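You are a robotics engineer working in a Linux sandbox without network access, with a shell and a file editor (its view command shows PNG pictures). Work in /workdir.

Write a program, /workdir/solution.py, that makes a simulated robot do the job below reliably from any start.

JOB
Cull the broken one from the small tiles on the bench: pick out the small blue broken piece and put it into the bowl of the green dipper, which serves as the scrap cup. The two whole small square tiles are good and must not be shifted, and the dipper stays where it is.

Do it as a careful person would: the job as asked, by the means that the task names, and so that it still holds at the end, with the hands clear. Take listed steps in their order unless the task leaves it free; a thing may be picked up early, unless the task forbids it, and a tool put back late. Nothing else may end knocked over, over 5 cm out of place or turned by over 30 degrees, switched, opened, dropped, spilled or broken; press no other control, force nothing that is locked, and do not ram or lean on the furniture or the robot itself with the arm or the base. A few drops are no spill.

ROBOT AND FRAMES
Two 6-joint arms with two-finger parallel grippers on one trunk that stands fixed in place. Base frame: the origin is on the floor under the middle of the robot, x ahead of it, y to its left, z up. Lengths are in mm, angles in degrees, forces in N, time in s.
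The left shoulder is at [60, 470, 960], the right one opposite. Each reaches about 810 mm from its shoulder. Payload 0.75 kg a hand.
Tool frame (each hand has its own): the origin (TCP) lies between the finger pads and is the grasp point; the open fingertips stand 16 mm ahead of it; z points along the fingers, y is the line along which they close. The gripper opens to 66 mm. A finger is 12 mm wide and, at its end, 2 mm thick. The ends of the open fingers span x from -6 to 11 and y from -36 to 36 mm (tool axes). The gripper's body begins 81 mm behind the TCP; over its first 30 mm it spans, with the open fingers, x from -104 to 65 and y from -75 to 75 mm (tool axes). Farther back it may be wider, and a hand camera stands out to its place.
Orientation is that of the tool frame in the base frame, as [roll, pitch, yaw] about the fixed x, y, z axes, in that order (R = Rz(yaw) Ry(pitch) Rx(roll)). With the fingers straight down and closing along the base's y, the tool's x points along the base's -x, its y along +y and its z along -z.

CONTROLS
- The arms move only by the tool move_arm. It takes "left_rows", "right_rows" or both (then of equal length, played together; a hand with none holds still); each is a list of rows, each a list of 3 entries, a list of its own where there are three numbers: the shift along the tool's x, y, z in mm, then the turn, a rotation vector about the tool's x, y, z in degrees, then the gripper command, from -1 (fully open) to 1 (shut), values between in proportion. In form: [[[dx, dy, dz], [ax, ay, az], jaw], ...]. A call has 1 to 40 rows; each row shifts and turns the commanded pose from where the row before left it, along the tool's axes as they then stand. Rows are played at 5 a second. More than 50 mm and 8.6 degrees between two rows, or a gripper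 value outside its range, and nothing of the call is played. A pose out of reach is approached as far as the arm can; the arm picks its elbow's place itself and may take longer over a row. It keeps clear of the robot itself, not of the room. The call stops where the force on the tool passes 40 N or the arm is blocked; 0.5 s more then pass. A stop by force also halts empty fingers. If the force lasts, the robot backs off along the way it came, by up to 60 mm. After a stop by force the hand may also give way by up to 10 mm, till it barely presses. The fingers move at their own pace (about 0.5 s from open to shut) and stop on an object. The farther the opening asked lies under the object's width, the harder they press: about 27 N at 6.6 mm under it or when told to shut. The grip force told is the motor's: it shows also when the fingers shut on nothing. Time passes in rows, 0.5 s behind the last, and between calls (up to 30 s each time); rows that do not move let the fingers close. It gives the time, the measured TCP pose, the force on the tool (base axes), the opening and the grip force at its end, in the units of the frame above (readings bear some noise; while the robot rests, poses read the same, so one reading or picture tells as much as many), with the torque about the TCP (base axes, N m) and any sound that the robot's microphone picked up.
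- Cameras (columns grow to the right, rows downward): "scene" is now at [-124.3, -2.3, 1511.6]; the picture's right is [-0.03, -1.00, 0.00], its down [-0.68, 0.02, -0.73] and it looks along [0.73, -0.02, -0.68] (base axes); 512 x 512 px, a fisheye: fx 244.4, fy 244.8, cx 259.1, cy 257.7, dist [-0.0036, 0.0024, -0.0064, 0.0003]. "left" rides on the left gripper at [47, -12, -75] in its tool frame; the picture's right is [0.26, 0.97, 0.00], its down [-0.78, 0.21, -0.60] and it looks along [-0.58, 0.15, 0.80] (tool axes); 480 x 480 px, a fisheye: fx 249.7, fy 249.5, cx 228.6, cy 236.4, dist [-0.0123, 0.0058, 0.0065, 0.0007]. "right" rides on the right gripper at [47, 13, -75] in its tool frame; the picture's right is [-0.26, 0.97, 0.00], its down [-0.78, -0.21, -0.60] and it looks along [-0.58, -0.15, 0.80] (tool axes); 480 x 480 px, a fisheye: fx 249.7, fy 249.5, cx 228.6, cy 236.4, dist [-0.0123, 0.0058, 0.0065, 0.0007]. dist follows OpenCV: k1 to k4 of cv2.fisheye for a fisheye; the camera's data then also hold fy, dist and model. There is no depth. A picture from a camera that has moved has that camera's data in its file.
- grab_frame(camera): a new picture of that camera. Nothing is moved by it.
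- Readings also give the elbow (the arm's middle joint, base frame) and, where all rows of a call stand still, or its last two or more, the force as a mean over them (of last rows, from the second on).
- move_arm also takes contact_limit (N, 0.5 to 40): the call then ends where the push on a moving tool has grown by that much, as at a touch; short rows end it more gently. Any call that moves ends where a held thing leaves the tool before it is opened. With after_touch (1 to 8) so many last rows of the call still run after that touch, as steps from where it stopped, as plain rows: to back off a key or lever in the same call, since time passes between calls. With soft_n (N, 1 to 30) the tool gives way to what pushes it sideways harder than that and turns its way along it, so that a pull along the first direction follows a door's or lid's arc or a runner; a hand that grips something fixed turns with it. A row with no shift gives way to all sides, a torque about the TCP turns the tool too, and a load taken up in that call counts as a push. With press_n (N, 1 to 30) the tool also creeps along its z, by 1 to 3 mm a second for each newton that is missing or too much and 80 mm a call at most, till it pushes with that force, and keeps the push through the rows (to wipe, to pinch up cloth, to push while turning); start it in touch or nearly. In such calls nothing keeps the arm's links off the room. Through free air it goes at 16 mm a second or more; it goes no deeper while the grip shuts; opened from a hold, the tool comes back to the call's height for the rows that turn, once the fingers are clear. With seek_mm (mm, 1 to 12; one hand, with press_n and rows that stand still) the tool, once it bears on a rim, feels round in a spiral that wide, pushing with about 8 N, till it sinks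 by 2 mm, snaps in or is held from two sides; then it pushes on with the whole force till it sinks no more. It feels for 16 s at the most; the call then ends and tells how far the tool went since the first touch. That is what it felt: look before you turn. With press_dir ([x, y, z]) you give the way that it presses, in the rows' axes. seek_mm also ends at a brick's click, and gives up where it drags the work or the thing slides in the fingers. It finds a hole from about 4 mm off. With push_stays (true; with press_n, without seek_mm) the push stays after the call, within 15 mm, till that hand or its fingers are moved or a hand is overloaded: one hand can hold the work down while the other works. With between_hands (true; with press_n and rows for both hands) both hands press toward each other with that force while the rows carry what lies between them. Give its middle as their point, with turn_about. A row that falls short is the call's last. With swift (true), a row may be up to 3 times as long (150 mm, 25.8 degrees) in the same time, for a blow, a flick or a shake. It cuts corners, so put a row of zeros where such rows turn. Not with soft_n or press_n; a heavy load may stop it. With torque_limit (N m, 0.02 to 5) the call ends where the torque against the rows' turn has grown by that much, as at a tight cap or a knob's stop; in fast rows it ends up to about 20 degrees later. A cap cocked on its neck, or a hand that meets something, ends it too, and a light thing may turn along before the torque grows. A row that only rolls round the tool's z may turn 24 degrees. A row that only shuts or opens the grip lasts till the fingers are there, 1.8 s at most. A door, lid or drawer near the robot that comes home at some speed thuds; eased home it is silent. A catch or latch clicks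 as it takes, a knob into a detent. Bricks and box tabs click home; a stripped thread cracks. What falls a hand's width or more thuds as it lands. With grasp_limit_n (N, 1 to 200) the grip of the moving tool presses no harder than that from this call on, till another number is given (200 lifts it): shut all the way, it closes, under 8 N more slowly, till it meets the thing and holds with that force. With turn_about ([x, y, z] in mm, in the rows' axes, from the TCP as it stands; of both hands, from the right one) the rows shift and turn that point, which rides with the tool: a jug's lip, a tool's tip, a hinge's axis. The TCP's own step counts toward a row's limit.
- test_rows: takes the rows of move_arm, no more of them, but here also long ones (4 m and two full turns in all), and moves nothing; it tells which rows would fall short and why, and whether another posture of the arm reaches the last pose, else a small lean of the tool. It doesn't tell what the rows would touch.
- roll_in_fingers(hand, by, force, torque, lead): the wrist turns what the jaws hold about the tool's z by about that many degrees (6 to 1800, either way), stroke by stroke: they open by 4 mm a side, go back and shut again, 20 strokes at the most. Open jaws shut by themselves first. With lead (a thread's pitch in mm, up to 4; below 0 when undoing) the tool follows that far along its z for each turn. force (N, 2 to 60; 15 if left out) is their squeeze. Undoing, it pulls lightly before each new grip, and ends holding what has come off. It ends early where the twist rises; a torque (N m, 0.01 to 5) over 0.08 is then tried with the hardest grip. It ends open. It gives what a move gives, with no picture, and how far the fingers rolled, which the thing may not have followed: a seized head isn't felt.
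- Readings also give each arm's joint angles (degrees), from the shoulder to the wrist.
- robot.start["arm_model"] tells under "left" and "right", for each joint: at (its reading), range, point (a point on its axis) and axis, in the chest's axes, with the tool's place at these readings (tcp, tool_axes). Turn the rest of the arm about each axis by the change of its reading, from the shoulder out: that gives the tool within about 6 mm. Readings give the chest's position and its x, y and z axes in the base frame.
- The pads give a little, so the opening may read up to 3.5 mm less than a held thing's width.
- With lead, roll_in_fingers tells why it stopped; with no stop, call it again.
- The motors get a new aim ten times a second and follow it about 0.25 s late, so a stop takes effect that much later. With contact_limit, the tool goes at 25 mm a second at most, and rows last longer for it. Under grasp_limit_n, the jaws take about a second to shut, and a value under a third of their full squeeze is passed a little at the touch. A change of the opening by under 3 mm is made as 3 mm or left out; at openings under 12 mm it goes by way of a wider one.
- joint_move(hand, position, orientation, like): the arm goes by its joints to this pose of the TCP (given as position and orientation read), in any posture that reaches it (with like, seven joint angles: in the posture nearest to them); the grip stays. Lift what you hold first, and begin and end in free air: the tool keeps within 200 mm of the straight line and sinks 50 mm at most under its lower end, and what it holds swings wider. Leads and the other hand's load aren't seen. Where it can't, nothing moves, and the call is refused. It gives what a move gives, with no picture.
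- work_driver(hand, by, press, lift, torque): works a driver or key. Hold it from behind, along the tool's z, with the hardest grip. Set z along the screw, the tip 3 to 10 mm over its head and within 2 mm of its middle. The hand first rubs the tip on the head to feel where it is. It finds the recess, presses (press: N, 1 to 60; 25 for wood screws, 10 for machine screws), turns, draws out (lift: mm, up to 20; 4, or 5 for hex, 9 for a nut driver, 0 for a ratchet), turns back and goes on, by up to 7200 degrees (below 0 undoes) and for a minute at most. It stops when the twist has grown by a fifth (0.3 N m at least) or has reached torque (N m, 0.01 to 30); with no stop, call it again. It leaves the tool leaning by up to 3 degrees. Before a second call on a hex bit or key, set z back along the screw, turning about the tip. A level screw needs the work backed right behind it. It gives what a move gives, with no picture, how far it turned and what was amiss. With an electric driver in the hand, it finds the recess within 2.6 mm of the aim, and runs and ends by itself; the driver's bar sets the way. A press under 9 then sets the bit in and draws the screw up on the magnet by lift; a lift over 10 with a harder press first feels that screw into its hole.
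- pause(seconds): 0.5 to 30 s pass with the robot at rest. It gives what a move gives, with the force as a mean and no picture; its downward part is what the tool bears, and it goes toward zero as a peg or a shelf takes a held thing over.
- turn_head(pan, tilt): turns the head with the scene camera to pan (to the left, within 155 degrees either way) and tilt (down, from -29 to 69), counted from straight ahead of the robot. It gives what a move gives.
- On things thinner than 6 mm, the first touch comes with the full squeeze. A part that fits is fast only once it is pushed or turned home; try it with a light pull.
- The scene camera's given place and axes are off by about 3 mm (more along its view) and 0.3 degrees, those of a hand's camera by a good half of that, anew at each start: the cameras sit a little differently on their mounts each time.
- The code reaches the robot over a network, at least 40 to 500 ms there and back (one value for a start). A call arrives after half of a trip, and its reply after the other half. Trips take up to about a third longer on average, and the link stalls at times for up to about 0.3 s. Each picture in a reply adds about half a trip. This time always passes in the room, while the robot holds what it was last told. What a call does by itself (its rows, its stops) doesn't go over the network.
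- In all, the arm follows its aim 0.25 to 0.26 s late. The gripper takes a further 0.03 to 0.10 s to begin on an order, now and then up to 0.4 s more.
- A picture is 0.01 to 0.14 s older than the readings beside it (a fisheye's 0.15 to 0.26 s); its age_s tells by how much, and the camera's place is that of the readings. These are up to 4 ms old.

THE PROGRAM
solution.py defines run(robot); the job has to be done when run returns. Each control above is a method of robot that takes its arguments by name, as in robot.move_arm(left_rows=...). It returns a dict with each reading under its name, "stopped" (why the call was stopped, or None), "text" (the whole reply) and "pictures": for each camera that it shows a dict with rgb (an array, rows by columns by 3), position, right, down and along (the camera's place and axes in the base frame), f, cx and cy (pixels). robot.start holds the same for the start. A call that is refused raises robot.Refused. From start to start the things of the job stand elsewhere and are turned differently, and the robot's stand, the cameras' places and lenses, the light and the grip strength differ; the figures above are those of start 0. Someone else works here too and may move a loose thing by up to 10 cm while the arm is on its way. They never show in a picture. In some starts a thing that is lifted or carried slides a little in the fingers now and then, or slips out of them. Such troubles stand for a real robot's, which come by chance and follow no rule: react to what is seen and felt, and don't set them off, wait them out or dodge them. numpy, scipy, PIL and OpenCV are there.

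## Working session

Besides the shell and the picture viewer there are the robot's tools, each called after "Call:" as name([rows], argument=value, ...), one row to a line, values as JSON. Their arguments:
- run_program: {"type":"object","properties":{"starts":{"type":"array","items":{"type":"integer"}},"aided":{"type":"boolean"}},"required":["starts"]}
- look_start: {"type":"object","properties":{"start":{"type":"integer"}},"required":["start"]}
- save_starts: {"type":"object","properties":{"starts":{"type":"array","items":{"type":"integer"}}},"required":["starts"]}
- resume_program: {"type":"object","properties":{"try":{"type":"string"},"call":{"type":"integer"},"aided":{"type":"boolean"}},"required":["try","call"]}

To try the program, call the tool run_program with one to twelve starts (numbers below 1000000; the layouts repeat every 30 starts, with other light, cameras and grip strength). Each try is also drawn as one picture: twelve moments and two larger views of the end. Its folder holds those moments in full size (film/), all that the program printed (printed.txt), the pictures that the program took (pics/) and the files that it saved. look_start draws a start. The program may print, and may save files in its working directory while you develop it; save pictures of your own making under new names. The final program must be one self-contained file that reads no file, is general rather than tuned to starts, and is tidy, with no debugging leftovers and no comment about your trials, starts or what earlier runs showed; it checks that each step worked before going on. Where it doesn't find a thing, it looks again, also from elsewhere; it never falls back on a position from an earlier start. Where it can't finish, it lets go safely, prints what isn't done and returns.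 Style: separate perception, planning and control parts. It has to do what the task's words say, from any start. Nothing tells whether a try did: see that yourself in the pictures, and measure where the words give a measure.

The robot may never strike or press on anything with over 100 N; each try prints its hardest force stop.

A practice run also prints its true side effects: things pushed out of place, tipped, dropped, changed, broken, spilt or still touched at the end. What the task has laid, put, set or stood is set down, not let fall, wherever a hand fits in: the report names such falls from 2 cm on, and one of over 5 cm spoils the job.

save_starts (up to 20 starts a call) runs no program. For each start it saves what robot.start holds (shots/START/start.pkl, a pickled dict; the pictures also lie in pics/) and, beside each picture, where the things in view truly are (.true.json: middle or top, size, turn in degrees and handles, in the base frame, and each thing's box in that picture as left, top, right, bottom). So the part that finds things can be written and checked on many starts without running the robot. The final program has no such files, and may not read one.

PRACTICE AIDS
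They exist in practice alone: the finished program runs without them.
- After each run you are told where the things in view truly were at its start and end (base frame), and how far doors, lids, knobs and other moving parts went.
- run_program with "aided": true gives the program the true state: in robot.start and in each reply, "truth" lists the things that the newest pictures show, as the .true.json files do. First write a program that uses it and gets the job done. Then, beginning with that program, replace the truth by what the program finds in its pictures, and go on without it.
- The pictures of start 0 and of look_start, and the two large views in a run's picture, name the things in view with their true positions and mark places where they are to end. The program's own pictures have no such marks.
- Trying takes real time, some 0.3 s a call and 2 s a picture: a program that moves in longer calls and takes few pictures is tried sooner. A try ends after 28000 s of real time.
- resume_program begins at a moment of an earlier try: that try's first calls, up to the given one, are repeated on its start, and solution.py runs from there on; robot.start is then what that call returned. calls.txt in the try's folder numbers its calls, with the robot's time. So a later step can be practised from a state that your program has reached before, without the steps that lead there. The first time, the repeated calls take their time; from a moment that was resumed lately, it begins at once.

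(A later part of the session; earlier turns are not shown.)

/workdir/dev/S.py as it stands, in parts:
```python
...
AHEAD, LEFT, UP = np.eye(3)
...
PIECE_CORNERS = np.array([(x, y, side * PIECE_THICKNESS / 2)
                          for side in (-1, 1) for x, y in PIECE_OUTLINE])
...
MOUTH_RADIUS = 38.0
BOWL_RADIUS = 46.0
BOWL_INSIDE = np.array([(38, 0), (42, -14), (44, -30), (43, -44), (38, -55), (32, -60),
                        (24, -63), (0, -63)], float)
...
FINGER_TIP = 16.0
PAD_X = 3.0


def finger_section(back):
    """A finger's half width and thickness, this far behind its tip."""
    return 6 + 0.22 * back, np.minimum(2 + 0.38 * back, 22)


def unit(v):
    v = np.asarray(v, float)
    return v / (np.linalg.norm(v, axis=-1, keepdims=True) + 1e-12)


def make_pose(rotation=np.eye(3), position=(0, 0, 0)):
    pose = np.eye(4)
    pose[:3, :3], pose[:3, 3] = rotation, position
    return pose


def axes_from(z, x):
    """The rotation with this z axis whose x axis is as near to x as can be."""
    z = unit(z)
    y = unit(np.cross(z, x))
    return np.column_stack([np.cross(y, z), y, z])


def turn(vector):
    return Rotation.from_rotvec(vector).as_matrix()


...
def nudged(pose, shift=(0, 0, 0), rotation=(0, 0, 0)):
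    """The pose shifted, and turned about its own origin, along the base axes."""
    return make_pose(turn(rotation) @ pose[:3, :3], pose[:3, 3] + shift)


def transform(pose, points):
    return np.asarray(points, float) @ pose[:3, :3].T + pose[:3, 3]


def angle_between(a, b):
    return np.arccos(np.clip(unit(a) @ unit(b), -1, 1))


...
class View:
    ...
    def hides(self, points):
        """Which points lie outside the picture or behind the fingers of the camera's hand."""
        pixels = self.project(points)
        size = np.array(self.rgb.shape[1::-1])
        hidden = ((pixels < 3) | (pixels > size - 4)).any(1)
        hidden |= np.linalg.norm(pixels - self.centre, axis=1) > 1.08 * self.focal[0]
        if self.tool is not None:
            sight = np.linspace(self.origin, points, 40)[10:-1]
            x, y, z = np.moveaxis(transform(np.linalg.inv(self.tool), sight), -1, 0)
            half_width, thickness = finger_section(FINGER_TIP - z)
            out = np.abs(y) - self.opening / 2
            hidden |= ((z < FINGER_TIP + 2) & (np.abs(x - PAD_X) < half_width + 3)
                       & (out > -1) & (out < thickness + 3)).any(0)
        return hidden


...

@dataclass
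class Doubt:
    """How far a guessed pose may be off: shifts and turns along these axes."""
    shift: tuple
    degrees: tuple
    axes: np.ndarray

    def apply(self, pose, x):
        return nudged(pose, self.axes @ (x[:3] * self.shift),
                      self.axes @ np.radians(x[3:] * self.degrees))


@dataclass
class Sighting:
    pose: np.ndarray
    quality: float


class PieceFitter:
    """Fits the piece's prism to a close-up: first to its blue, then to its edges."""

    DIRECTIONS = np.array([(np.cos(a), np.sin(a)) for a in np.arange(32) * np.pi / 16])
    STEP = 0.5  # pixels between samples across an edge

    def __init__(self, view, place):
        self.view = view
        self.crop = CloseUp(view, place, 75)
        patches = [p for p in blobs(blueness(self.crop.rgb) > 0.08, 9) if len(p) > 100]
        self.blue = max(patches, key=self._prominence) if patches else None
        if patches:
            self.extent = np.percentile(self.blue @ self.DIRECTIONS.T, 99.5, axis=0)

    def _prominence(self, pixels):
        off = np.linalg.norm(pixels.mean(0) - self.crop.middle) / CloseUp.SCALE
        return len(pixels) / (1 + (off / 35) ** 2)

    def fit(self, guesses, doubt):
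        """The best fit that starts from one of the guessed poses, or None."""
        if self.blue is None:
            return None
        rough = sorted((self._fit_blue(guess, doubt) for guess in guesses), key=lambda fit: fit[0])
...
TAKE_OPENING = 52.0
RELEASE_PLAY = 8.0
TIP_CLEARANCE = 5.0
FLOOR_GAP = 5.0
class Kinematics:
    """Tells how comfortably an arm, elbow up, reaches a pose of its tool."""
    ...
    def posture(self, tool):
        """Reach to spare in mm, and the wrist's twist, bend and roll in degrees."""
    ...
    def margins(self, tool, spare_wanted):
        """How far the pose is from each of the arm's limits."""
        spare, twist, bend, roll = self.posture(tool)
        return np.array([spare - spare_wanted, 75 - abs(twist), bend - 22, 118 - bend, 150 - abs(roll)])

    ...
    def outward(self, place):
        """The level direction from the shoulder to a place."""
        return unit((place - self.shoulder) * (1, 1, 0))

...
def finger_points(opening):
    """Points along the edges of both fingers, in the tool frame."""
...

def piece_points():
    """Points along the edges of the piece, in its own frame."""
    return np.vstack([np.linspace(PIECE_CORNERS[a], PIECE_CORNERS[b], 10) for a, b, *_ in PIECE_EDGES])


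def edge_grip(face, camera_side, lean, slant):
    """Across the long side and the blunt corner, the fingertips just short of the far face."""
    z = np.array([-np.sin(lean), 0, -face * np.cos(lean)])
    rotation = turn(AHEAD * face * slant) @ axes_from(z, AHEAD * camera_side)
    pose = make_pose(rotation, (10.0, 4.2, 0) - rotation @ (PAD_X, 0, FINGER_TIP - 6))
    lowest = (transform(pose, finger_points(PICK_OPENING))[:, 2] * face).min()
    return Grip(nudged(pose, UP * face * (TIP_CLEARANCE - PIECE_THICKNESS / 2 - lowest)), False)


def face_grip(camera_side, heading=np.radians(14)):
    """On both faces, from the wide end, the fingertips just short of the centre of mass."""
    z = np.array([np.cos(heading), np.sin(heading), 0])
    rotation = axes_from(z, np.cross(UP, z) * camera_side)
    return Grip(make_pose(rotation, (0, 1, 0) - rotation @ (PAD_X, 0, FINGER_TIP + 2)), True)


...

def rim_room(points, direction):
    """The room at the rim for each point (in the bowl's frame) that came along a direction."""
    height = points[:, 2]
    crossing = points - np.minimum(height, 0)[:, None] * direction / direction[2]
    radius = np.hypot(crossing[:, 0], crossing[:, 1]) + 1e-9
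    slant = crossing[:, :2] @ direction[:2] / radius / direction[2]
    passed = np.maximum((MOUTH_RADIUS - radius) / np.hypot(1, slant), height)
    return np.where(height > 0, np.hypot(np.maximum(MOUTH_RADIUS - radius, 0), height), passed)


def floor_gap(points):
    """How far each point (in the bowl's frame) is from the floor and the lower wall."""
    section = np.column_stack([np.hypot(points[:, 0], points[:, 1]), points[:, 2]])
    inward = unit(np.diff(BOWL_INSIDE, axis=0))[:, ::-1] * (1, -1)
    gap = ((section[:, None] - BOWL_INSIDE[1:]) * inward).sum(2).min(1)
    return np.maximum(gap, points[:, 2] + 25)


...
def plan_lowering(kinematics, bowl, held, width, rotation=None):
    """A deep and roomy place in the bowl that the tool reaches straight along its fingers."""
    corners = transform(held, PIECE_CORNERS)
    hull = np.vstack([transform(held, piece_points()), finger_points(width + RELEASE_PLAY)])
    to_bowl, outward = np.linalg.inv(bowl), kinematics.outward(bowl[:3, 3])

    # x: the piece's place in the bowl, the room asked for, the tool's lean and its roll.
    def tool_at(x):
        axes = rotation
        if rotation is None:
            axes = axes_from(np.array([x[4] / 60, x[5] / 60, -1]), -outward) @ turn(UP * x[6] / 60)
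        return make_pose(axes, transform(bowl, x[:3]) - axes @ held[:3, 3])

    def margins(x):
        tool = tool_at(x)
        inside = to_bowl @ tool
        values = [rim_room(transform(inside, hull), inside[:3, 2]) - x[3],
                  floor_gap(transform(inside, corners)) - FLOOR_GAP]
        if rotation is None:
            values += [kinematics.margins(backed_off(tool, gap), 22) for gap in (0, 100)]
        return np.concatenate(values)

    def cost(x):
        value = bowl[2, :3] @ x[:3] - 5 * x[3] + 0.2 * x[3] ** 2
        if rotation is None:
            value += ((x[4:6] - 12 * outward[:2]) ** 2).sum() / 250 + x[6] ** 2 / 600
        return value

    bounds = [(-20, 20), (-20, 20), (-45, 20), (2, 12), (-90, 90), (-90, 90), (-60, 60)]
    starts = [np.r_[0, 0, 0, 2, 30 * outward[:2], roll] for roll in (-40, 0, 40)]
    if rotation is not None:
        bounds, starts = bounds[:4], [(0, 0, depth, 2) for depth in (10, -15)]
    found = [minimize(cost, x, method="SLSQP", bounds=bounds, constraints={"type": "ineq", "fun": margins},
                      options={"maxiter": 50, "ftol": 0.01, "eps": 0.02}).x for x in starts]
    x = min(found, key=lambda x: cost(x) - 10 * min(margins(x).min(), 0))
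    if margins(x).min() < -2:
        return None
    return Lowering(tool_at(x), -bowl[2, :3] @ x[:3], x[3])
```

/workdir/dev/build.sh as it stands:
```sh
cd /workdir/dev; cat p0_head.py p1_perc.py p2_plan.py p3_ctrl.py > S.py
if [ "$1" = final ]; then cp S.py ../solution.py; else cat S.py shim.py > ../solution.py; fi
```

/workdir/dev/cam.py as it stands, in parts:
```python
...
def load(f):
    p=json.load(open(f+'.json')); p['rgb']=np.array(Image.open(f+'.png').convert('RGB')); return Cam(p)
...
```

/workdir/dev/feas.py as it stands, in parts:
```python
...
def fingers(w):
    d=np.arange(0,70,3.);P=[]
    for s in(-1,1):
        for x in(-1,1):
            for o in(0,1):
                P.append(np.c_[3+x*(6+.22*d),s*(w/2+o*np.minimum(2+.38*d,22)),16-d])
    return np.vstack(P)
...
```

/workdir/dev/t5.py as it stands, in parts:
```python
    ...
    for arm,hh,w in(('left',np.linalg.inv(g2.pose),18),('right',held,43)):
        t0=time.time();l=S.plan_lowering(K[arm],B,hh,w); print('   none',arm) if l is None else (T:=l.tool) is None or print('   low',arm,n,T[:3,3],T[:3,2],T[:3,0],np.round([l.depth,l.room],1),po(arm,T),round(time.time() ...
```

```bash
cd /workdir/dev; python3 - <<'E'
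s=open('p2_plan.py').read()
s=s.replace("starts = [np.r_[0, 0, 0, 2, 30 * outward[:2], roll] for roll in (-40, 0, 40)]","starts = [np.r_[0, 0, -20, 2, 25 * outward[:2], roll] for roll in (-50, -15, 15, 50)]")
s=s.replace("[(0, 0, depth, 2) for depth in (10, -15)]","[(0, 0, depth, 2) for depth in (-10, -25)]")
s=s.replace("FINGER_TIP + 2)","FINGER_TIP + 5)").replace("RELEASE_PLAY = 8.0","RELEASE_PLAY = 7.0")
open('p2_plan.py','w').write(s)
E
cat p0_head.py p1_perc.py p2_plan.py > S.py; python3 t5.py | grep -E "low|none|view" | cut -c1-170 | sed 's/view.*//'  | paste - - - | sed -E 's/\[[^]]*\] \[[^]]*\] (\[[^]]*\]) \[[^]]*\]/\1/g'
```

```text
0 	   low left [ 0.44 -0.16 -0.88] [22.1  4.8] [22. 12. 62.  7.] 0.46	   low right [ 0.37  0.58 -0.72] [-14.1   8.8] [22. 15. 45.  7.] 0.42
1 	   low left [ 0.26  0.   -0.96] [23.6  9.6] [ 38.  11.  74. -13.] 0.27	   low right [ 0.32  0.48 -0.82] [-8.7 10.2] [22.  5. 53.  6.] 0.44
2 	   low left [ 0.21 -0.27 -0.94] [24.6 10.2] [22. -5. 69.  7.] 0.29	   low right [ 0.64  0.48 -0.6 ] [-12.3   4.3] [ 22. -22.  34.  23.] 0.61
3 	   low left [ 0.23 -0.37 -0.9 ] [20.4  6.4] [22. -9. 64.  8.] 0.23	   low right [ 0.53  0.41 -0.74] [-13.1   6.7] [ 22. -10.  46.  26.] 0.61
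4 	   low left [ 0.02 -0.24 -0.97] [26.6 10.8] [65. -9. 68. -3.] 0.42	   low right [ 0.19  0.45 -0.87] [-11.6   7.3] [22.  7. 61. 23.] 0.62
5 	   low left [ 0.44 -0.18 -0.88] [24.  10.5] [67. 16. 52. 18.] 0.5	   low right [ 0.46  0.1  -0.88] [-3.8 10.8] [ 22. -20.  70. -29.] 0.24
6 	   low left [ 0.34  0.06 -0.94] [22.8  8.9] [ 36.  18.  74. -38.] 0.17	   low right [ 0.26  0.39 -0.88] [-8.7  9.8] [22.  3. 62. 12.] 0.5
7 	   low left [ 0.34 -0.05 -0.94] [21.7  9.7] [30. 14. 72. -6.] 0.3	   low right [ 0.28  0.24 -0.93] [-9.5  9.8] [23. -4. 70. -7.] 0.87
8 	   low left [ 0.14 -0.15 -0.98] [20.4  7. ] [39. -1. 73. 12.] 0.23	   low right [ 0.23  0.37 -0.9 ] [-10.1   9.8] [22.  5. 65. 14.] 0.73
9 	   low left [ 0.04 -0.23 -0.97] [26.3 10.7] [38. -9. 74.  5.] 0.27	   low right [ 0.4   0.49 -0.78] [-7.7  7.7] [22. -2. 48.  7.] 0.59
10 	   low left [ 0.17 -0.12 -0.98] [20.4  7. ] [37.  2. 73.  4.] 0.26	   low right [ 0.52  0.42 -0.75] [-10.6   9.1] [ 22. -12.  47.   8.] 0.46
11 	   low left [ 0.24 -0.32 -0.91] [24.  10.7] [22. -2. 64. 15.] 0.16	   low right [ 0.38  0.21 -0.9 ] [-10.5   5.7] [ 22. -10.  67. -51.] 0.36
12 	   low left [ 0.16 -0.28 -0.95] [26.  10.8] [30. -7. 69.  0.] 0.31	   low right [ 0.5   0.45 -0.74] [-8.7  8.3] [22. -9. 45. -3.] 0.77
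13 	   low left [ 0.45 -0.09 -0.89] [20.3  9.6] [22. 18. 66.  9.] 0.23	   low right [ 0.29  0.29 -0.91] [-7.3  9.8] [22. -1. 66. -6.] 0.31
14 	   low left [ 0.21 -0.21 -0.95] [24.  5.] [26.  0. 70.  0.] 0.32	   low right [ 0.36  0.34 -0.87] [-9.7  9.4] [22. -3. 60.  3.] 0.4
15 	   low left [ 0.15 -0.29 -0.95] [25.2 10.7] [24. -6. 70.  7.] 0.27	   low right [ 0.29  0.29 -0.91] [-5.6  8.9] [22. -2. 66. -7.] 0.36
16 	   low left [ 0.26 -0.14 -0.96] [20.  7.] [28.  3. 71. -1.] 0.22	   low right [ 0.61  0.5  -0.61] [-15.5   7.7] [ 22. -17.  35. -46.] 0.34
17 	   low left [ 0.16 -0.27 -0.95] [26.1 10.8] [26. -7. 70. -5.] 0.29	   low right [ 0.53  0.55 -0.65] [-12.6   9.1] [22. -6. 36. -3.] 0.45
18 	   low left [ 0.19 -0.27 -0.94] [25.8 10.8] [22. -4. 69. -2.] 0.5	   low right [ 0.37  0.35 -0.86] [-7.1  9.1] [ 22.  -4.  59. -14.] 0.42
19 	   low left [ 0.1   0.04 -0.99] [23.3 10. ] [54.  6. 79.  4.] 0.27	   low right [ 0.56  0.36 -0.75] [-12.5   8.8] [ 22. -23.  52. -40.] 0.37
20 	   low left [ 0.19 -0.12 -0.97] [19.7  7.3] [36.  3. 73. 13.] 0.22	   low right [ 0.55  0.18 -0.81] [-9.8  9.5] [ 22. -24.  62. -50.] 0.48
21 	   low left [ 0.1  -0.31 -0.95] [25.9 10.8] [25. -7. 70.  2.] 0.27	   none right
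22 	   low left [ 0.13 -0.25 -0.96] [23.4  5.6] [30. -6. 71. 10.] 0.28	   low right [ 0.39  0.38 -0.84] [-9.9  9.5] [22. -3. 56.  6.] 0.38
23 	   low left [ 0.15 -0.19 -0.97] [19.8  7.2] [ 34.  -4.  73. -13.] 0.22	   none right
24 	   low left [ 0.14 -0.29 -0.95] [24.7  9.7] [26. -8. 70. 13.] 0.26	   low right [ 0.46  0.41 -0.79] [-17.7   2. ] [ 21.  -7.  52. -55.] 0.84
25 	   low left [ 0.47 -0.3  -0.83] [21.8  9.7] [22.  9. 54. -4.] 0.28	   low right [ 0.41  0.27 -0.87] [-5.2 10.3] [ 22.  -8.  61. -12.] 0.48
26 	   low left [ 0.19  0.13 -0.97] [23.4 10.8] [52. 13. 79.  7.] 0.21	   low right [ 0.45  0.57 -0.69] [-15.3   9. ] [22. -2. 40. 18.] 0.35
27 	   low left [ 0.37 -0.23 -0.9 ] [24.1  3.2] [22.  8. 63.  3.] 0.28	   low right [ 0.27  0.31 -0.91] [8.1 2. ] [ 22.   2.  65. -20.] 0.37
28 	   low left [ 0.44 -0.25 -0.87] [19.7  6.4] [22.  7. 58. -1.] 0.27	   low right [ 0.38  0.48 -0.79] [-8.6  9.8] [ 22.   7.  50. -10.] 0.74
29 	   low left [-0.04 -0.2  -0.98] [26.9 10.8] [ 48. -10.  77.  -0.] 0.29	   low right [ 0.31  0.44 -0.84] [-6.7  8.5] [22.  0. 56.  6.] 0.52
```

```bash
cd /workdir/dev; python3 - <<'E'
s=open('p2_plan.py').read()
i=s.index('def rim_room'); j=s.index('def floor_gap')
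s=s[:i]+'''def room_for_fingers(rim, opening):
    """How far each point of the rim (in the tool frame) is from the outside of the fingers."""
    half_width, thickness = finger_section(np.maximum(FINGER_TIP - rim[:, 2], 0))
    beyond = np.column_stack([np.abs(rim[:, 0] - PAD_X) - half_width,
                              np.abs(rim[:, 1]) - opening / 2 - thickness, rim[:, 2] - FINGER_TIP])
    return np.linalg.norm(np.maximum(beyond, 0), axis=1) + np.minimum(beyond[:, :2].max(1), 0)


def room_for_corners(rim, corners):
    """How far each corner passes inside the rim when it moves along the tool's z."""
    inward = unit(np.roll(rim, -1, 0) - rim)[:, 1::-1]
    inward = unit(inward) * (1, -1)
    return ((corners[:, None, :2] - rim[:, :2]) * inward).sum(2).min(1)


'''+s[j:]
s=s.replace('''    inward = unit(np.roll(rim, -1, 0) - rim)[:, 1::-1]
    inward = unit(inward) * (1, -1)
''','''    inward = unit((np.roll(rim, -1, 0) - rim)[:, 1::-1]) * (1, -1)
''')
s=s.replace("    hull = np.vstack([transform(held, piece_points()), finger_points(width + RELEASE_PLAY)])\n","")
s=s.replace('''        values = [rim_room(transform(inside, hull), inside[:3, 2]) - x[3],
''','''        rim = transform(np.linalg.inv(inside), RIM)
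        values = [room_for_fingers(rim, width + RELEASE_PLAY) - x[3], room_for_corners(rim, corners) - x[3],
''')
i=s.index('def piece_points'); j=s.index('def edge_grip'); s=s[:i]+s[j:]
open('p2_plan.py','w').write(s)
s=open('p0_head.py').read()
s=s.replace("BOWL_RADIUS = 46.0\n","RIM = MOUTH_RADIUS * np.array([(np.cos(a), np.sin(a), 0) for a in np.arange(72) * np.pi / 36])\nBOWL_RADIUS = 46.0\n")
open('p0_head.py','w').write(s)
E
cat p0_head.py p1_perc.py p2_plan.py > S.py; python3 t5.py | grep -E "low|none|view" | cut -c1-170 | sed 's/view.*//'  | paste - - - | sed -E 's/\[[^]]*\] \[[^]]*\] (\[[^]]*\]) \[[^]]*\]/\1/g'
```

```text
0 	   low left [ 0.43 -0.18 -0.89] [22.3  4.7] [22. 11. 62.  9.] 0.32	   none right
1 	   low left [ 0.26 -0.   -0.97] [24.1  9.7] [ 37.  10.  74. -19.] 0.3	   low right [ 0.24  0.62 -0.75] [-14.1   2. ] [20. 19. 50. 51.] 1.0
2 	   low left [ 0.22 -0.26 -0.94] [24.6 10.4] [22. -4. 69.  7.] 0.65	   none right
3 	   low left [ 0.22 -0.39 -0.9 ] [20.   6.6] [ 22. -11.  64.  17.] 0.35	   none right
4 	   low left [-0.   -0.23 -0.97] [26.9 11.3] [ 60. -10.  71.  -5.] 0.4	   none right
5 	   low left [ 0.44 -0.16 -0.88] [24.2 10.9] [63. 17. 54. 18.] 0.47	   low right [ 0.59  0.08 -0.8 ] [-9.7  2.3] [ 22. -30.  66.  23.] 0.25
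6 	   low left [ 0.3   0.01 -0.95] [22.2  9.9] [36. 14. 74. 11.] 0.29	   low right [ 0.21  0.53 -0.82] [-5.9  2. ] [22. 14. 57. 33.] 0.27
7 	   low left [ 0.34 -0.05 -0.94] [22.7  9.4] [ 29.  14.  72. -24.] 0.31	   low right [ 0.46  0.15 -0.88] [5.1 2.1] [ 22. -18.  66.   3.] 0.19
8 	   low left [ 0.15 -0.14 -0.98] [20.1  7.1] [39.  1. 73. 10.] 0.37	   low right [-0.04  0.55 -0.84] [-7.1  2. ] [22. 27. 69. 48.] 0.96
9 	   low left [ 0.06 -0.22 -0.97] [26.3 11. ] [38. -8. 74.  4.] 0.36	   none right
10 	   low left [ 0.14 -0.15 -0.98] [20.7  6.9] [37. -1. 73.  9.] 0.35	   none right
11 	   low left [ 0.25 -0.32 -0.91] [24.1 10.8] [22. -2. 64. 14.] 0.26	   none right
12 	   low left [ 0.16 -0.26 -0.95] [26.2 11.3] [28. -6. 70. -7.] 0.35	   none right
13 	   low left [ 0.41 -0.12 -0.9 ] [21.4  8.3] [ 22.  14.  66. -17.] 0.29	   low right [ 0.52  0.31 -0.8 ] [2.6 2. ] [ 22. -15.  53. -33.] 0.19
14 	   low left [ 0.22 -0.2  -0.95] [24.  5.] [26.  1. 70. -1.] 0.44	   low right [-0.07  0.62 -0.78] [-15.9   2. ] [20. 34. 70. 47.] 0.86
15 	   low left [ 0.16 -0.28 -0.95] [25.2 10.9] [24. -5. 70.  6.] 0.33	   none right
16 	   low left [ 0.25 -0.14 -0.96] [19.9  7. ] [28.  3. 71. -1.] 0.24	   none right
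17 	   low left [ 0.17 -0.26 -0.95] [26.1 11.3] [26. -6. 70. -1.] 0.34	   none right
18 	   low left [ 0.21 -0.26 -0.94] [25.7 11.3] [22. -3. 69. -4.] 0.28	   none right
19 	   low left [ 0.1   0.04 -0.99] [23.3 10. ] [54.  6. 79.  4.] 0.25	   none right
20 	   low left [ 0.19 -0.12 -0.97] [19.7  7.2] [36.  3. 73. 13.] 0.28	   low right [ 0.04  0.54 -0.84] [-5.8  2. ] [22. 23. 65. 47.] 0.35
21 	   low left [ 0.12 -0.29 -0.95] [25.7 11.3] [24. -5. 70.  2.] 0.38	   none right
22 	   low left [ 0.2  -0.18 -0.96] [23.2  5.7] [30.  1. 71. -1.] 0.36	   none right
23 	   low left [ 0.14 -0.21 -0.97] [19.6  7.2] [ 34.  -5.  73. -10.] 0.32	   none right
24 	   low left [ 0.15 -0.28 -0.95] [24.7  9.8] [26. -7. 70. 12.] 0.3	   none right
25 	   low left [ 0.46 -0.31 -0.83] [21.7  9.8] [22.  8. 54. -1.] 0.31	   low right [ 0.58  0.18 -0.79] [-7.5  2.2] [ 22. -23.  57.  22.] 0.2
26 	   low left [ 0.11  0.04 -0.99] [26.1  9.8] [ 52.   6.  79. -29.] 0.27	   none right
27 	   low left [ 0.38 -0.22 -0.9 ] [24.   3.2] [22.  9. 63.  2.] 0.35	   low right [ 0.26  0.33 -0.91] [7. 2.] [ 22.   3.  64. -33.] 0.18
28 	   low left [ 0.45 -0.23 -0.86] [19.   6.7] [ 22.   9.  58. -11.] 0.29	   none right
29 	   low left [-0.05 -0.2  -0.98] [27.  11.2] [ 47. -11.  77.   4.] 0.35	   none right
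```

```bash
cd /workdir/dev; python3 - <<'E'
s=open('p2_plan.py').read()
i=s.index('def room_for_corners'); j=s.index('def floor_gap')
s=s[:i]+'''def room_for_corners(corners, way):
    """How far each corner (in the bowl's frame) passes inside the rim on its way in."""
    crossing = (corners - corners[:, 2:] * way / way[2])[:, :2]
    slant = unit(crossing) @ way[:2] / way[2]
    return (MOUTH_RADIUS - np.linalg.norm(crossing, axis=1)) / np.hypot(1, slant)


'''+s[j:]
i=s.index('@dataclass\nclass Lowering')
s=s[:i]+'''@dataclass
class Lowering:
    """Where the tool lets go, the straight way there, the piece's depth and the room left."""
    tool: np.ndarray
    way: np.ndarray
    depth: float
    room: float

    def short_of(self, gap):
        return nudged(self.tool, -gap * self.way)


def plan_lowering(kinematics, bowl, held, width, rotation=None, way=None):
    """A deep and roomy place in the bowl, or None; the tool's axes and way may be given."""
    corners = transform(held, PIECE_CORNERS)
    to_bowl, outward = np.linalg.inv(bowl), kinematics.outward(bowl[:3, 3])
    free = rotation is None

    # x: the piece's place in the bowl, the room, the tool's lean and roll, the way's lean.
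    def lowering(x):
        axes, along = rotation, way
        if free:
            axes = axes_from(np.array([x[4], x[5], -60]), -outward) @ turn(UP * x[6] / 60)
            along = axes @ unit([x[7], x[8], 60])
        tool = make_pose(axes, transform(bowl, x[:3]) - axes @ held[:3, 3])
        return Lowering(tool, along, -bowl[2, :3] @ x[:3], x[3])

    def margins(x):
        plan = lowering(x)
        inside = to_bowl @ plan.tool
        placed = transform(inside, corners)
        rim = transform(np.linalg.inv(inside), RIM)
        passing = np.vstack([rim + gap * plan.way @ plan.tool[:3, :3] for gap in (0, 25)])
        values = [room_for_fingers(passing, width + RELEASE_PLAY) - plan.room,
                  room_for_corners(placed, plan.way @ bowl[:3, :3]) - plan.room,
                  floor_gap(placed) - FLOOR_GAP]
        if free:
            values += [kinematics.margins(plan.short_of(gap), 22) for gap in (0, 80)]
        return np.concatenate(values)

    def cost(x):
        value = bowl[2, :3] @ x[:3] - 8 * x[3] + 0.32 * x[3] ** 2
        if free:
            value += ((x[4:6] - 12 * outward[:2]) ** 2).sum() / 250 + x[6] ** 2 / 600 + x[7:] @ x[7:] / 100
        return value

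    starts = [np.r_[0, 0, -20, 2, 25 * outward[:2], roll, 0, 0] for roll in (-45, 0, 45)]
    bounds = [(-20, 20), (-20, 20), (-45, 10), (1, 13), (-90, 90), (-90, 90), (-60, 60), (-25, 25), (-25, 25)]
    if not free:
        starts, bounds = [(0, 0, -10, 2), (0, 0, -25, 2)], bounds[:4]
    found = [minimize(cost, x, method="SLSQP", bounds=bounds, constraints={"type": "ineq", "fun": margins},
                      options={"maxiter": 50, "ftol": 0.01, "eps": 0.02}).x for x in starts]
    x = min(found, key=lambda x: cost(x) - 20 * min(margins(x).min(), 0))
    return lowering(x) if margins(x).min() > -2 else None


'''
open('p2_plan.py','w').write(s)
s=open('t5.py').read()
s=s.replace("np.round([l.depth,l.room],1)","l.way@T[:3,:3],np.round([l.depth,l.room],1)")
open('t5.py','w').write(s)
E
cat p0_head.py p1_perc.py p2_plan.py > S.py; python3 t5.py | grep -E "low|none|view" | cut -c1-190 | sed 's/view.*//'  | paste - - - | sed -E 's/\[[^]]*\] \[[^]]*\] (\[[^]]*\]) \[[^]]*\] (\[[^]]*\] \[[^]]*\] \[[^]]*\])/\1 \2/g'
```

```text
0 	   low left [ 0.45 -0.12 -0.89] [ 0.08 -0.01  1.  ] [17.2  7.5] [22. 14. 64.  1.] 1.0	   low right [ 0.43  0.54 -0.72] [0.23 0.06 0.97] [2.7 2.8] [ 22.   7.  42. -30.] 0.35
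1 	   low left [ 0.23 -0.01 -0.97] [ 0.03 -0.06  1.  ] [25.1 10.4] [ 35.   9.  75. -17.] 0.76	   low right [ 0.45  0.55 -0.71] [0.26 0.01 0.97] [-3.1  3.2] [22. -0. 41. -3.] 0.19
2 	   low left [ 0.2  -0.28 -0.94] [0.03 0.06 1.  ] [24.8 11.6] [22. -7. 69.  5.] 0.46	   none right
3 	   low left [ 0.16 -0.42 -0.89] [0.09 0.05 0.99] [18.5  9.2] [ 22. -15.  66.   2.] 0.3	   none right
4 	   low left [ 0.   -0.25 -0.97] [0.01 0.01 1.  ] [26.7 11.7] [ 64. -11.  69.   1.] 0.42	   none right
5 	   low left [ 0.4  -0.18 -0.9 ] [-0.   -0.05  1.  ] [24.8 11.5] [62. 13. 54. 33.] 0.24	   low right [ 0.62  0.13 -0.77] [ 0.25 -0.03  0.97] [-10.2   3.5] [ 28. -32.  61.   0.] 0.26
6 	   low left [ 0.28  0.01 -0.96] [ 0.04 -0.06  1.  ] [24.1 10.1] [ 34.  13.  75. -25.] 0.32	   low right [ 0.44  0.4  -0.81] [0.26 0.   0.97] [2.  3.3] [22. -8. 52.  1.] 0.19
7 	   low left [ 0.3  -0.08 -0.95] [ 0.04 -0.05  1.  ] [23.5 10. ] [ 30.  11.  72. -11.] 0.34	   low right [ 0.4   0.23 -0.89] [-0.07  0.3   0.95] [16.2  2. ] [ 22. -12.  63. -32.] 0.24
8 	   low left [ 0.18 -0.09 -0.98] [0.08 0.   1.  ] [18.7  9.3] [40.  4. 74.  2.] 0.54	   low right [ 0.23  0.42 -0.88] [0.22 0.06 0.97] [6.8 2.8] [ 26.   7.  59. -24.] 0.22
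9 	   low left [ 0.02 -0.23 -0.97] [0.01 0.04 1.  ] [26.5 11.9] [ 35. -10.  76.   3.] 0.68	   none right
10 	   low left [ 0.19 -0.09 -0.98] [0.08 0.01 1.  ] [18.9  8.8] [39.  4. 73.  2.] 0.5	   low right [ 0.28  0.58 -0.77] [0.29 0.13 0.95] [2.3 1.9] [ 22.  14.  48. -16.] 0.36
11 	   low left [ 0.22 -0.33 -0.92] [0.06 0.01 1.  ] [24.7 11.5] [22. -4. 65.  2.] 0.35	   low right [ 0.43  0.12 -0.89] [0.26 0.   0.97] [-2.8  1.6] [ 31. -17.  66. -51.] 0.33
12 	   low left [ 0.17 -0.28 -0.95] [0.02 0.02 1.  ] [25.9 11.9] [31. -6. 68. -0.] 0.3	   none right
13 	   low left [ 0.38 -0.14 -0.92] [ 0.06 -0.05  1.  ] [22.2  9.8] [22. 11. 67. -2.] 0.43	   low right [ 0.52  0.26 -0.81] [0.16 0.22 0.96] [8.8 1.6] [ 22. -17.  55.   4.] 0.22
14 	   low left [ 0.19 -0.22 -0.96] [0.04 0.   1.  ] [23.1  6.2] [28. -2. 70.  3.] 0.55	   low right [ 0.2   0.49 -0.85] [0.23 0.06 0.97] [4.6 2.5] [ 25.  14.  58. -26.] 0.9
15 	   low left [ 0.13 -0.3  -0.95] [0.03 0.05 1.  ] [25.3 12. ] [25. -7. 70.  4.] 0.68	   low right [ 0.48  0.15 -0.87] [0.38 0.06 0.92] [-12.2   1. ] [ 46. -20.  61.  20.] 0.86
16 	   low left [ 0.36 -0.   -0.93] [ 0.06 -0.02  1.  ] [21.   9.7] [30. 14. 71.  0.] 0.63	   low right [ 0.49  0.62 -0.61] [0.26 0.   0.97] [-6.1  1.9] [22.  6. 31. 13.] 0.55
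17 	   low left [ 0.16 -0.27 -0.95] [ 0.02 -0.    1.  ] [26.1 11.8] [26. -7. 70. -3.] 0.67	   none right
18 	   low left [ 0.18 -0.28 -0.94] [0.02 0.02 1.  ] [25.7 12.1] [23. -4. 69. -2.] 0.29	   low right [ 0.47  0.25 -0.84] [0.3  0.14 0.94] [-0.3  1. ] [ 33. -15.  56. -27.] 0.5
19 	   low left [ 0.08  0.07 -0.99] [ 0.02 -0.    1.  ] [23.1 10.7] [50.  6. 82.  4.] 0.38	   low right [ 0.32  0.53 -0.78] [0.25 0.05 0.97] [3.5 2.4] [22.  4. 48. -8.] 0.34
20 	   low left [ 0.27 -0.04 -0.96] [ 0.07 -0.    1.  ] [18.8  9.3] [38. 10. 73. -2.] 0.48	   low right [ 0.36  0.34 -0.87] [0.23 0.07 0.97] [5.5 2.9] [24. -5. 58.  9.] 0.21
21 	   low left [ 0.1  -0.3  -0.95] [0.   0.03 1.  ] [25.9 11.6] [23. -7. 71.  1.] 0.31	   low right [ 0.25  0.07 -0.97] [0.26 0.   0.97] [4.3 2.6] [ 48.  -9.  72. -43.] 0.36
22 	   low left [ 0.2  -0.17 -0.97] [0.05 0.   1.  ] [22.   7.1] [32.  1. 71. -2.] 0.46	   low right [ 0.17  0.55 -0.82] [0.23 0.08 0.97] [4.2 2.2] [ 22.  19.  57. -32.] 0.33
23 	   low left [ 0.14 -0.2  -0.97] [0.08 0.   1.  ] [18.2  9.2] [ 37.  -5.  72. -11.] 0.49	   none right
24 	   low left [ 0.12 -0.3  -0.95] [0.03 0.06 1.  ] [24.8 11. ] [26. -9. 71. 11.] 0.41	   none right
25 	   low left [ 0.48 -0.26 -0.83] [ 0.05 -0.03  1.  ] [22.8 10.7] [22. 11. 55.  0.] 0.43	   low right [ 0.61  0.17 -0.77] [ 0.24 -0.04  0.97] [-7.8  3.4] [ 22. -26.  56.  14.] 0.17
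26 	   low left [ 0.07  0.05 -1.  ] [-0.01 -0.05  1.  ] [26.3 10.6] [ 45.   5.  82. -21.] 0.34	   low right [ 0.4   0.65 -0.64] [0.3  0.15 0.94] [0.7 2.2] [ 22.   7.  34. -20.] 0.25
27 	   low left [ 0.4  -0.17 -0.9 ] [ 0.08 -0.01  1.  ] [16.9  6.3] [22. 12. 66. -3.] 0.38	   low right [ 0.32  0.28 -0.91] [0.18 0.13 0.97] [8.1 2.7] [29. -3. 62. -4.] 0.22
28 	   low left [ 0.49 -0.16 -0.86] [ 0.08 -0.03  1.  ] [18.6  9.2] [22. 14. 60. -0.] 0.45	   low right [ 0.55  0.5  -0.67] [0.26 0.01 0.97] [-4.6  3. ] [22. -4. 37. -3.] 0.26
29 	   low left [-0.03 -0.21 -0.98] [0.   0.02 1.  ] [26.8 11.5] [ 52. -10.  75.   5.] 0.41	   none right
```

```bash
cd /workdir/dev; python3 - <<'E'
s=open('p2_plan.py').read()
s=s.replace('''            value += ((x[4:6] - 12 * outward[:2]) ** 2).sum() / 250 + x[6] ** 2 / 600 + x[7:] @ x[7:] / 100
''','''            value += ((x[4:6] - 12 * outward[:2]) ** 2).sum() / 250 + x[6] ** 2 / 6000 + x[7:] @ x[7:] / 100
            # The camera has to see into the mouth all the way.
            value += 60 * max(angle_between(transform(to_bowl @ lowering(x).tool, CAMERA), UP) - 0.7, 0) ** 2
''')
s=s.replace("for roll in (-45, 0, 45)]","for roll in (-150, -80, 0, 80, 150)]").replace("(-90, 90), (-60, 60)","(-90, 90), (-180, 180)")
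s=s.replace("150 - abs(roll)","160 - abs(roll)")
open('p2_plan.py','w').write(s)
s=open('p0_head.py').read()
s=s.replace("PAD_X = 3.0\n","PAD_X = 3.0\nCAMERA = np.array([47.0, 0.0, -75.0])\n")
open('p0_head.py','w').write(s)
E
cat p0_head.py p1_perc.py p2_plan.py > S.py
cat > t8.py <<'E'
import S,pickle,numpy as np,json,glob,time
np.set_printoptions(suppress=True,precision=2,linewidth=200)
st=pickle.load(open('../shots/0/start.pkl','rb'))
K={h:S.Kinematics(st['arm_model'][h],st['chest position']) for h in('left','right')}
po=lambda h,T:np.array(K[h].posture(T)).round()
for s in range(30):
    th={t['name']:t for f in glob.glob(f'../shots/{s}/pics/*.true.json') for t in json.load(open(f))['things']}
    d=th['green dipper'];yaw=np.radians(d['yaw']);t=np.radians(d['tilt']);h=np.array([np.cos(yaw),np.sin(yaw),0]); n=h*np.sin(t)+[0,0,np.cos(t)]
    C=np.array(d['centre'])-49.5*(h*np.cos(t)-[0,0,np.sin(t)])+33*n; B=S.make_pose(S.axes_from(n,S.AHEAD),C)
    print(s,end=' ')
    for cs,hd in((-1,14),(1,14),(-1,0)):
        t0=time.time();l=S.plan_lowering(K['left'],B,np.linalg.inv(S.face_grip(cs,np.radians(hd)).pose),18); T=l.tool
        print('| %4.1f %4.1f lean %2.0f roll %4.0f view %2.0f t%.1f'%(l.depth,l.room,np.degrees(np.arccos(-T[2,2])),po('left',T)[3],np.degrees(S.angle_between(S.transform(T,S.CAMERA)-C,n)),time.time()-t0),end=' ')
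    print()
E
python3 t8.py
```

```text
0 |  5.0  8.8 lean 26 roll  -72 view 44 t0.6 | 18.4  7.2 lean 24 roll -160 view  8 t0.8 |  1.5  9.6 lean 25 roll  -71 view 43 t0.7 
1 | 25.4 10.6 lean 15 roll  -31 view 43 t0.8 | 26.3 10.6 lean 14 roll  -83 view 31 t0.6 | 22.8 11.2 lean 13 roll  -32 view 41 t1.3 
2 | 24.8 11.5 lean 20 roll    2 view 41 t0.4 | 25.1 10.3 lean 22 roll    8 view 41 t0.6 | 22.4 11.5 lean 18 roll    2 view 41 t0.5 
3 | 18.7  9.2 lean 27 roll    4 view 60 t0.7 | 18.1  8.8 lean 23 roll  146 view  3 t0.9 | 18.5  8.7 lean 27 roll    2 view 60 t0.8 
4 | 26.6 11.8 lean 15 roll    4 view 35 t0.6 | 27.4 11.3 lean 11 roll    5 view 32 t0.6 | 24.4 12.2 lean 11 roll    6 view 28 t0.6 
5 | 26.4 10.7 lean 22 roll   65 view 40 t0.6 | 26.4 10.8 lean 23 roll   14 view 30 t0.7 | 23.2 11.7 lean 22 roll   42 view 36 t0.8 
6 | 24.2 10.5 lean 18 roll  -45 view 45 t0.7 | 25.6 10.2 lean 18 roll -108 view 31 t0.8 | 22.7 10.4 lean 13 roll  -43 view 42 t0.8 
7 | 24.9 10.2 lean 18 roll   91 view 39 t0.9 | 25.0 10.2 lean 19 roll  -93 view 31 t0.7 | 22.2 10.7 lean 17 roll  -37 view 43 t1.1 
8 | 17.4  8.8 lean 10 roll   79 view 40 t0.6 | 17.2  8.8 lean  8 roll  -89 view 36 t0.6 | 18.3  9.0 lean  9 roll   81 view 40 t0.7 
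9 | 26.5 11.8 lean 13 roll    3 view 36 t0.5 | 26.6 10.9 lean 13 roll    7 view 37 t1.0 | 23.3 12.2 lean 11 roll    4 view 36 t0.9 
10 | 16.4  8.6 lean  9 roll   79 view 41 t1.2 | 16.0  8.7 lean  8 roll  -89 view 37 t0.9 | 18.5  8.3 lean  9 roll   78 view 41 t0.5 
11 | 24.7 11.5 lean 23 roll    2 view 39 t0.3 | 25.7 10.2 lean 23 roll    1 view 40 t0.4 | 22.2 11.7 lean 22 roll    2 view 38 t0.4 
12 | 26.0 11.8 lean 19 roll    2 view 30 t0.6 | 26.5 11.5 lean 17 roll    1 view 32 t0.6 | 23.8 12.5 lean 16 roll    1 view 29 t0.8 
13 | 22.1  9.9 lean 24 roll   -4 view 53 t0.7 | 21.2 10.2 lean 22 roll -145 view  7 t0.7 | 20.0 10.2 lean 24 roll   -5 view 52 t1.1 
14 |  5.9  9.0 lean 17 roll   83 view 40 t0.7 | 22.3  6.1 lean 18 roll  158 view  7 t0.9 |  5.8  8.6 lean 15 roll   86 view 43 t0.6 
15 | 25.3 11.8 lean 19 roll    2 view 39 t0.5 | 26.2 10.5 lean 19 roll    5 view 39 t0.7 | 22.7 12.1 lean 17 roll    3 view 38 t0.5 
16 | 19.0  9.6 lean 18 roll   95 view 39 t0.5 | 19.6  9.7 lean 21 roll  -98 view 34 t1.5 | 16.5 10.5 lean 21 roll  -83 view 37 t1.7 
17 | 26.0 11.8 lean 18 roll    2 view 32 t1.0 | 27.0 11.3 lean 16 roll    2 view 33 t1.1 | 23.6 12.5 lean 16 roll    2 view 32 t1.0 
18 | 25.7 11.8 lean 19 roll    1 view 32 t0.6 | 26.9 11.1 lean 18 roll    1 view 34 t0.7 | 23.5 12.5 lean 18 roll    1 view 32 t1.2 
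19 | 26.8 10.2 lean  6 roll   76 view 39 t0.7 | 26.5 10.2 lean  2 roll  -84 view 31 t0.6 | 23.7 11.4 lean  5 roll  -72 view 36 t0.6 
20 | 17.9  8.9 lean 12 roll   83 view 40 t0.6 | 16.8  8.8 lean  9 roll  -82 view 36 t0.6 | 17.9  9.4 lean 12 roll   84 view 39 t0.6 
21 | 26.0 11.6 lean 19 roll    2 view 34 t0.5 | 27.4 10.6 lean 18 roll    5 view 35 t0.5 | 23.3 12.5 lean 17 roll    2 view 34 t0.7 
22 |  6.1  9.1 lean 17 roll  -77 view 38 t0.6 | 21.9  7.0 lean 17 roll  159 view  5 t0.5 |  9.8  8.9 lean 13 roll  -83 view 41 t0.6 
23 | 17.5  8.8 lean 12 roll  -86 view 40 t0.6 | 16.8  8.7 lean 11 roll   85 view 36 t0.6 | 18.0  9.1 lean 14 roll  -84 view 40 t0.6 
24 | 24.8 11.0 lean 19 roll   22 view 41 t0.7 | 25.7 10.7 lean 18 roll   67 view 31 t0.6 | 22.5 11.7 lean 17 roll   19 view 41 t0.6 
25 | 22.7 10.7 lean 33 roll   -0 view 44 t0.5 | 21.2 10.4 lean 33 roll    0 view 44 t0.5 | 21.7 10.6 lean 32 roll    1 view 43 t0.4 
26 | 26.6 10.9 lean  7 roll  -32 view 41 t0.8 | 27.1 10.8 lean  7 roll  -77 view 31 t0.6 | 23.8 11.8 lean  5 roll  -43 view 36 t0.8 
27 |  7.2  7.0 lean 25 roll  -84 view 46 t1.2 | 19.0  5.6 lean 22 roll -160 view 12 t0.9 |  3.7  7.9 lean 24 roll  -81 view 45 t1.2 
28 | 18.5  9.2 lean 31 roll   -3 view 59 t1.1 | 18.4  9.5 lean 29 roll -155 view  1 t1.4 | 13.9 10.2 lean 28 roll -155 view  1 t0.8 
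29 | 26.7 11.6 lean 12 roll    6 view 36 t1.1 | 27.3 11.0 lean 12 roll    7 view 34 t0.8 | 23.8 12.1 lean  8 roll    5 view 33 t1.5 
```

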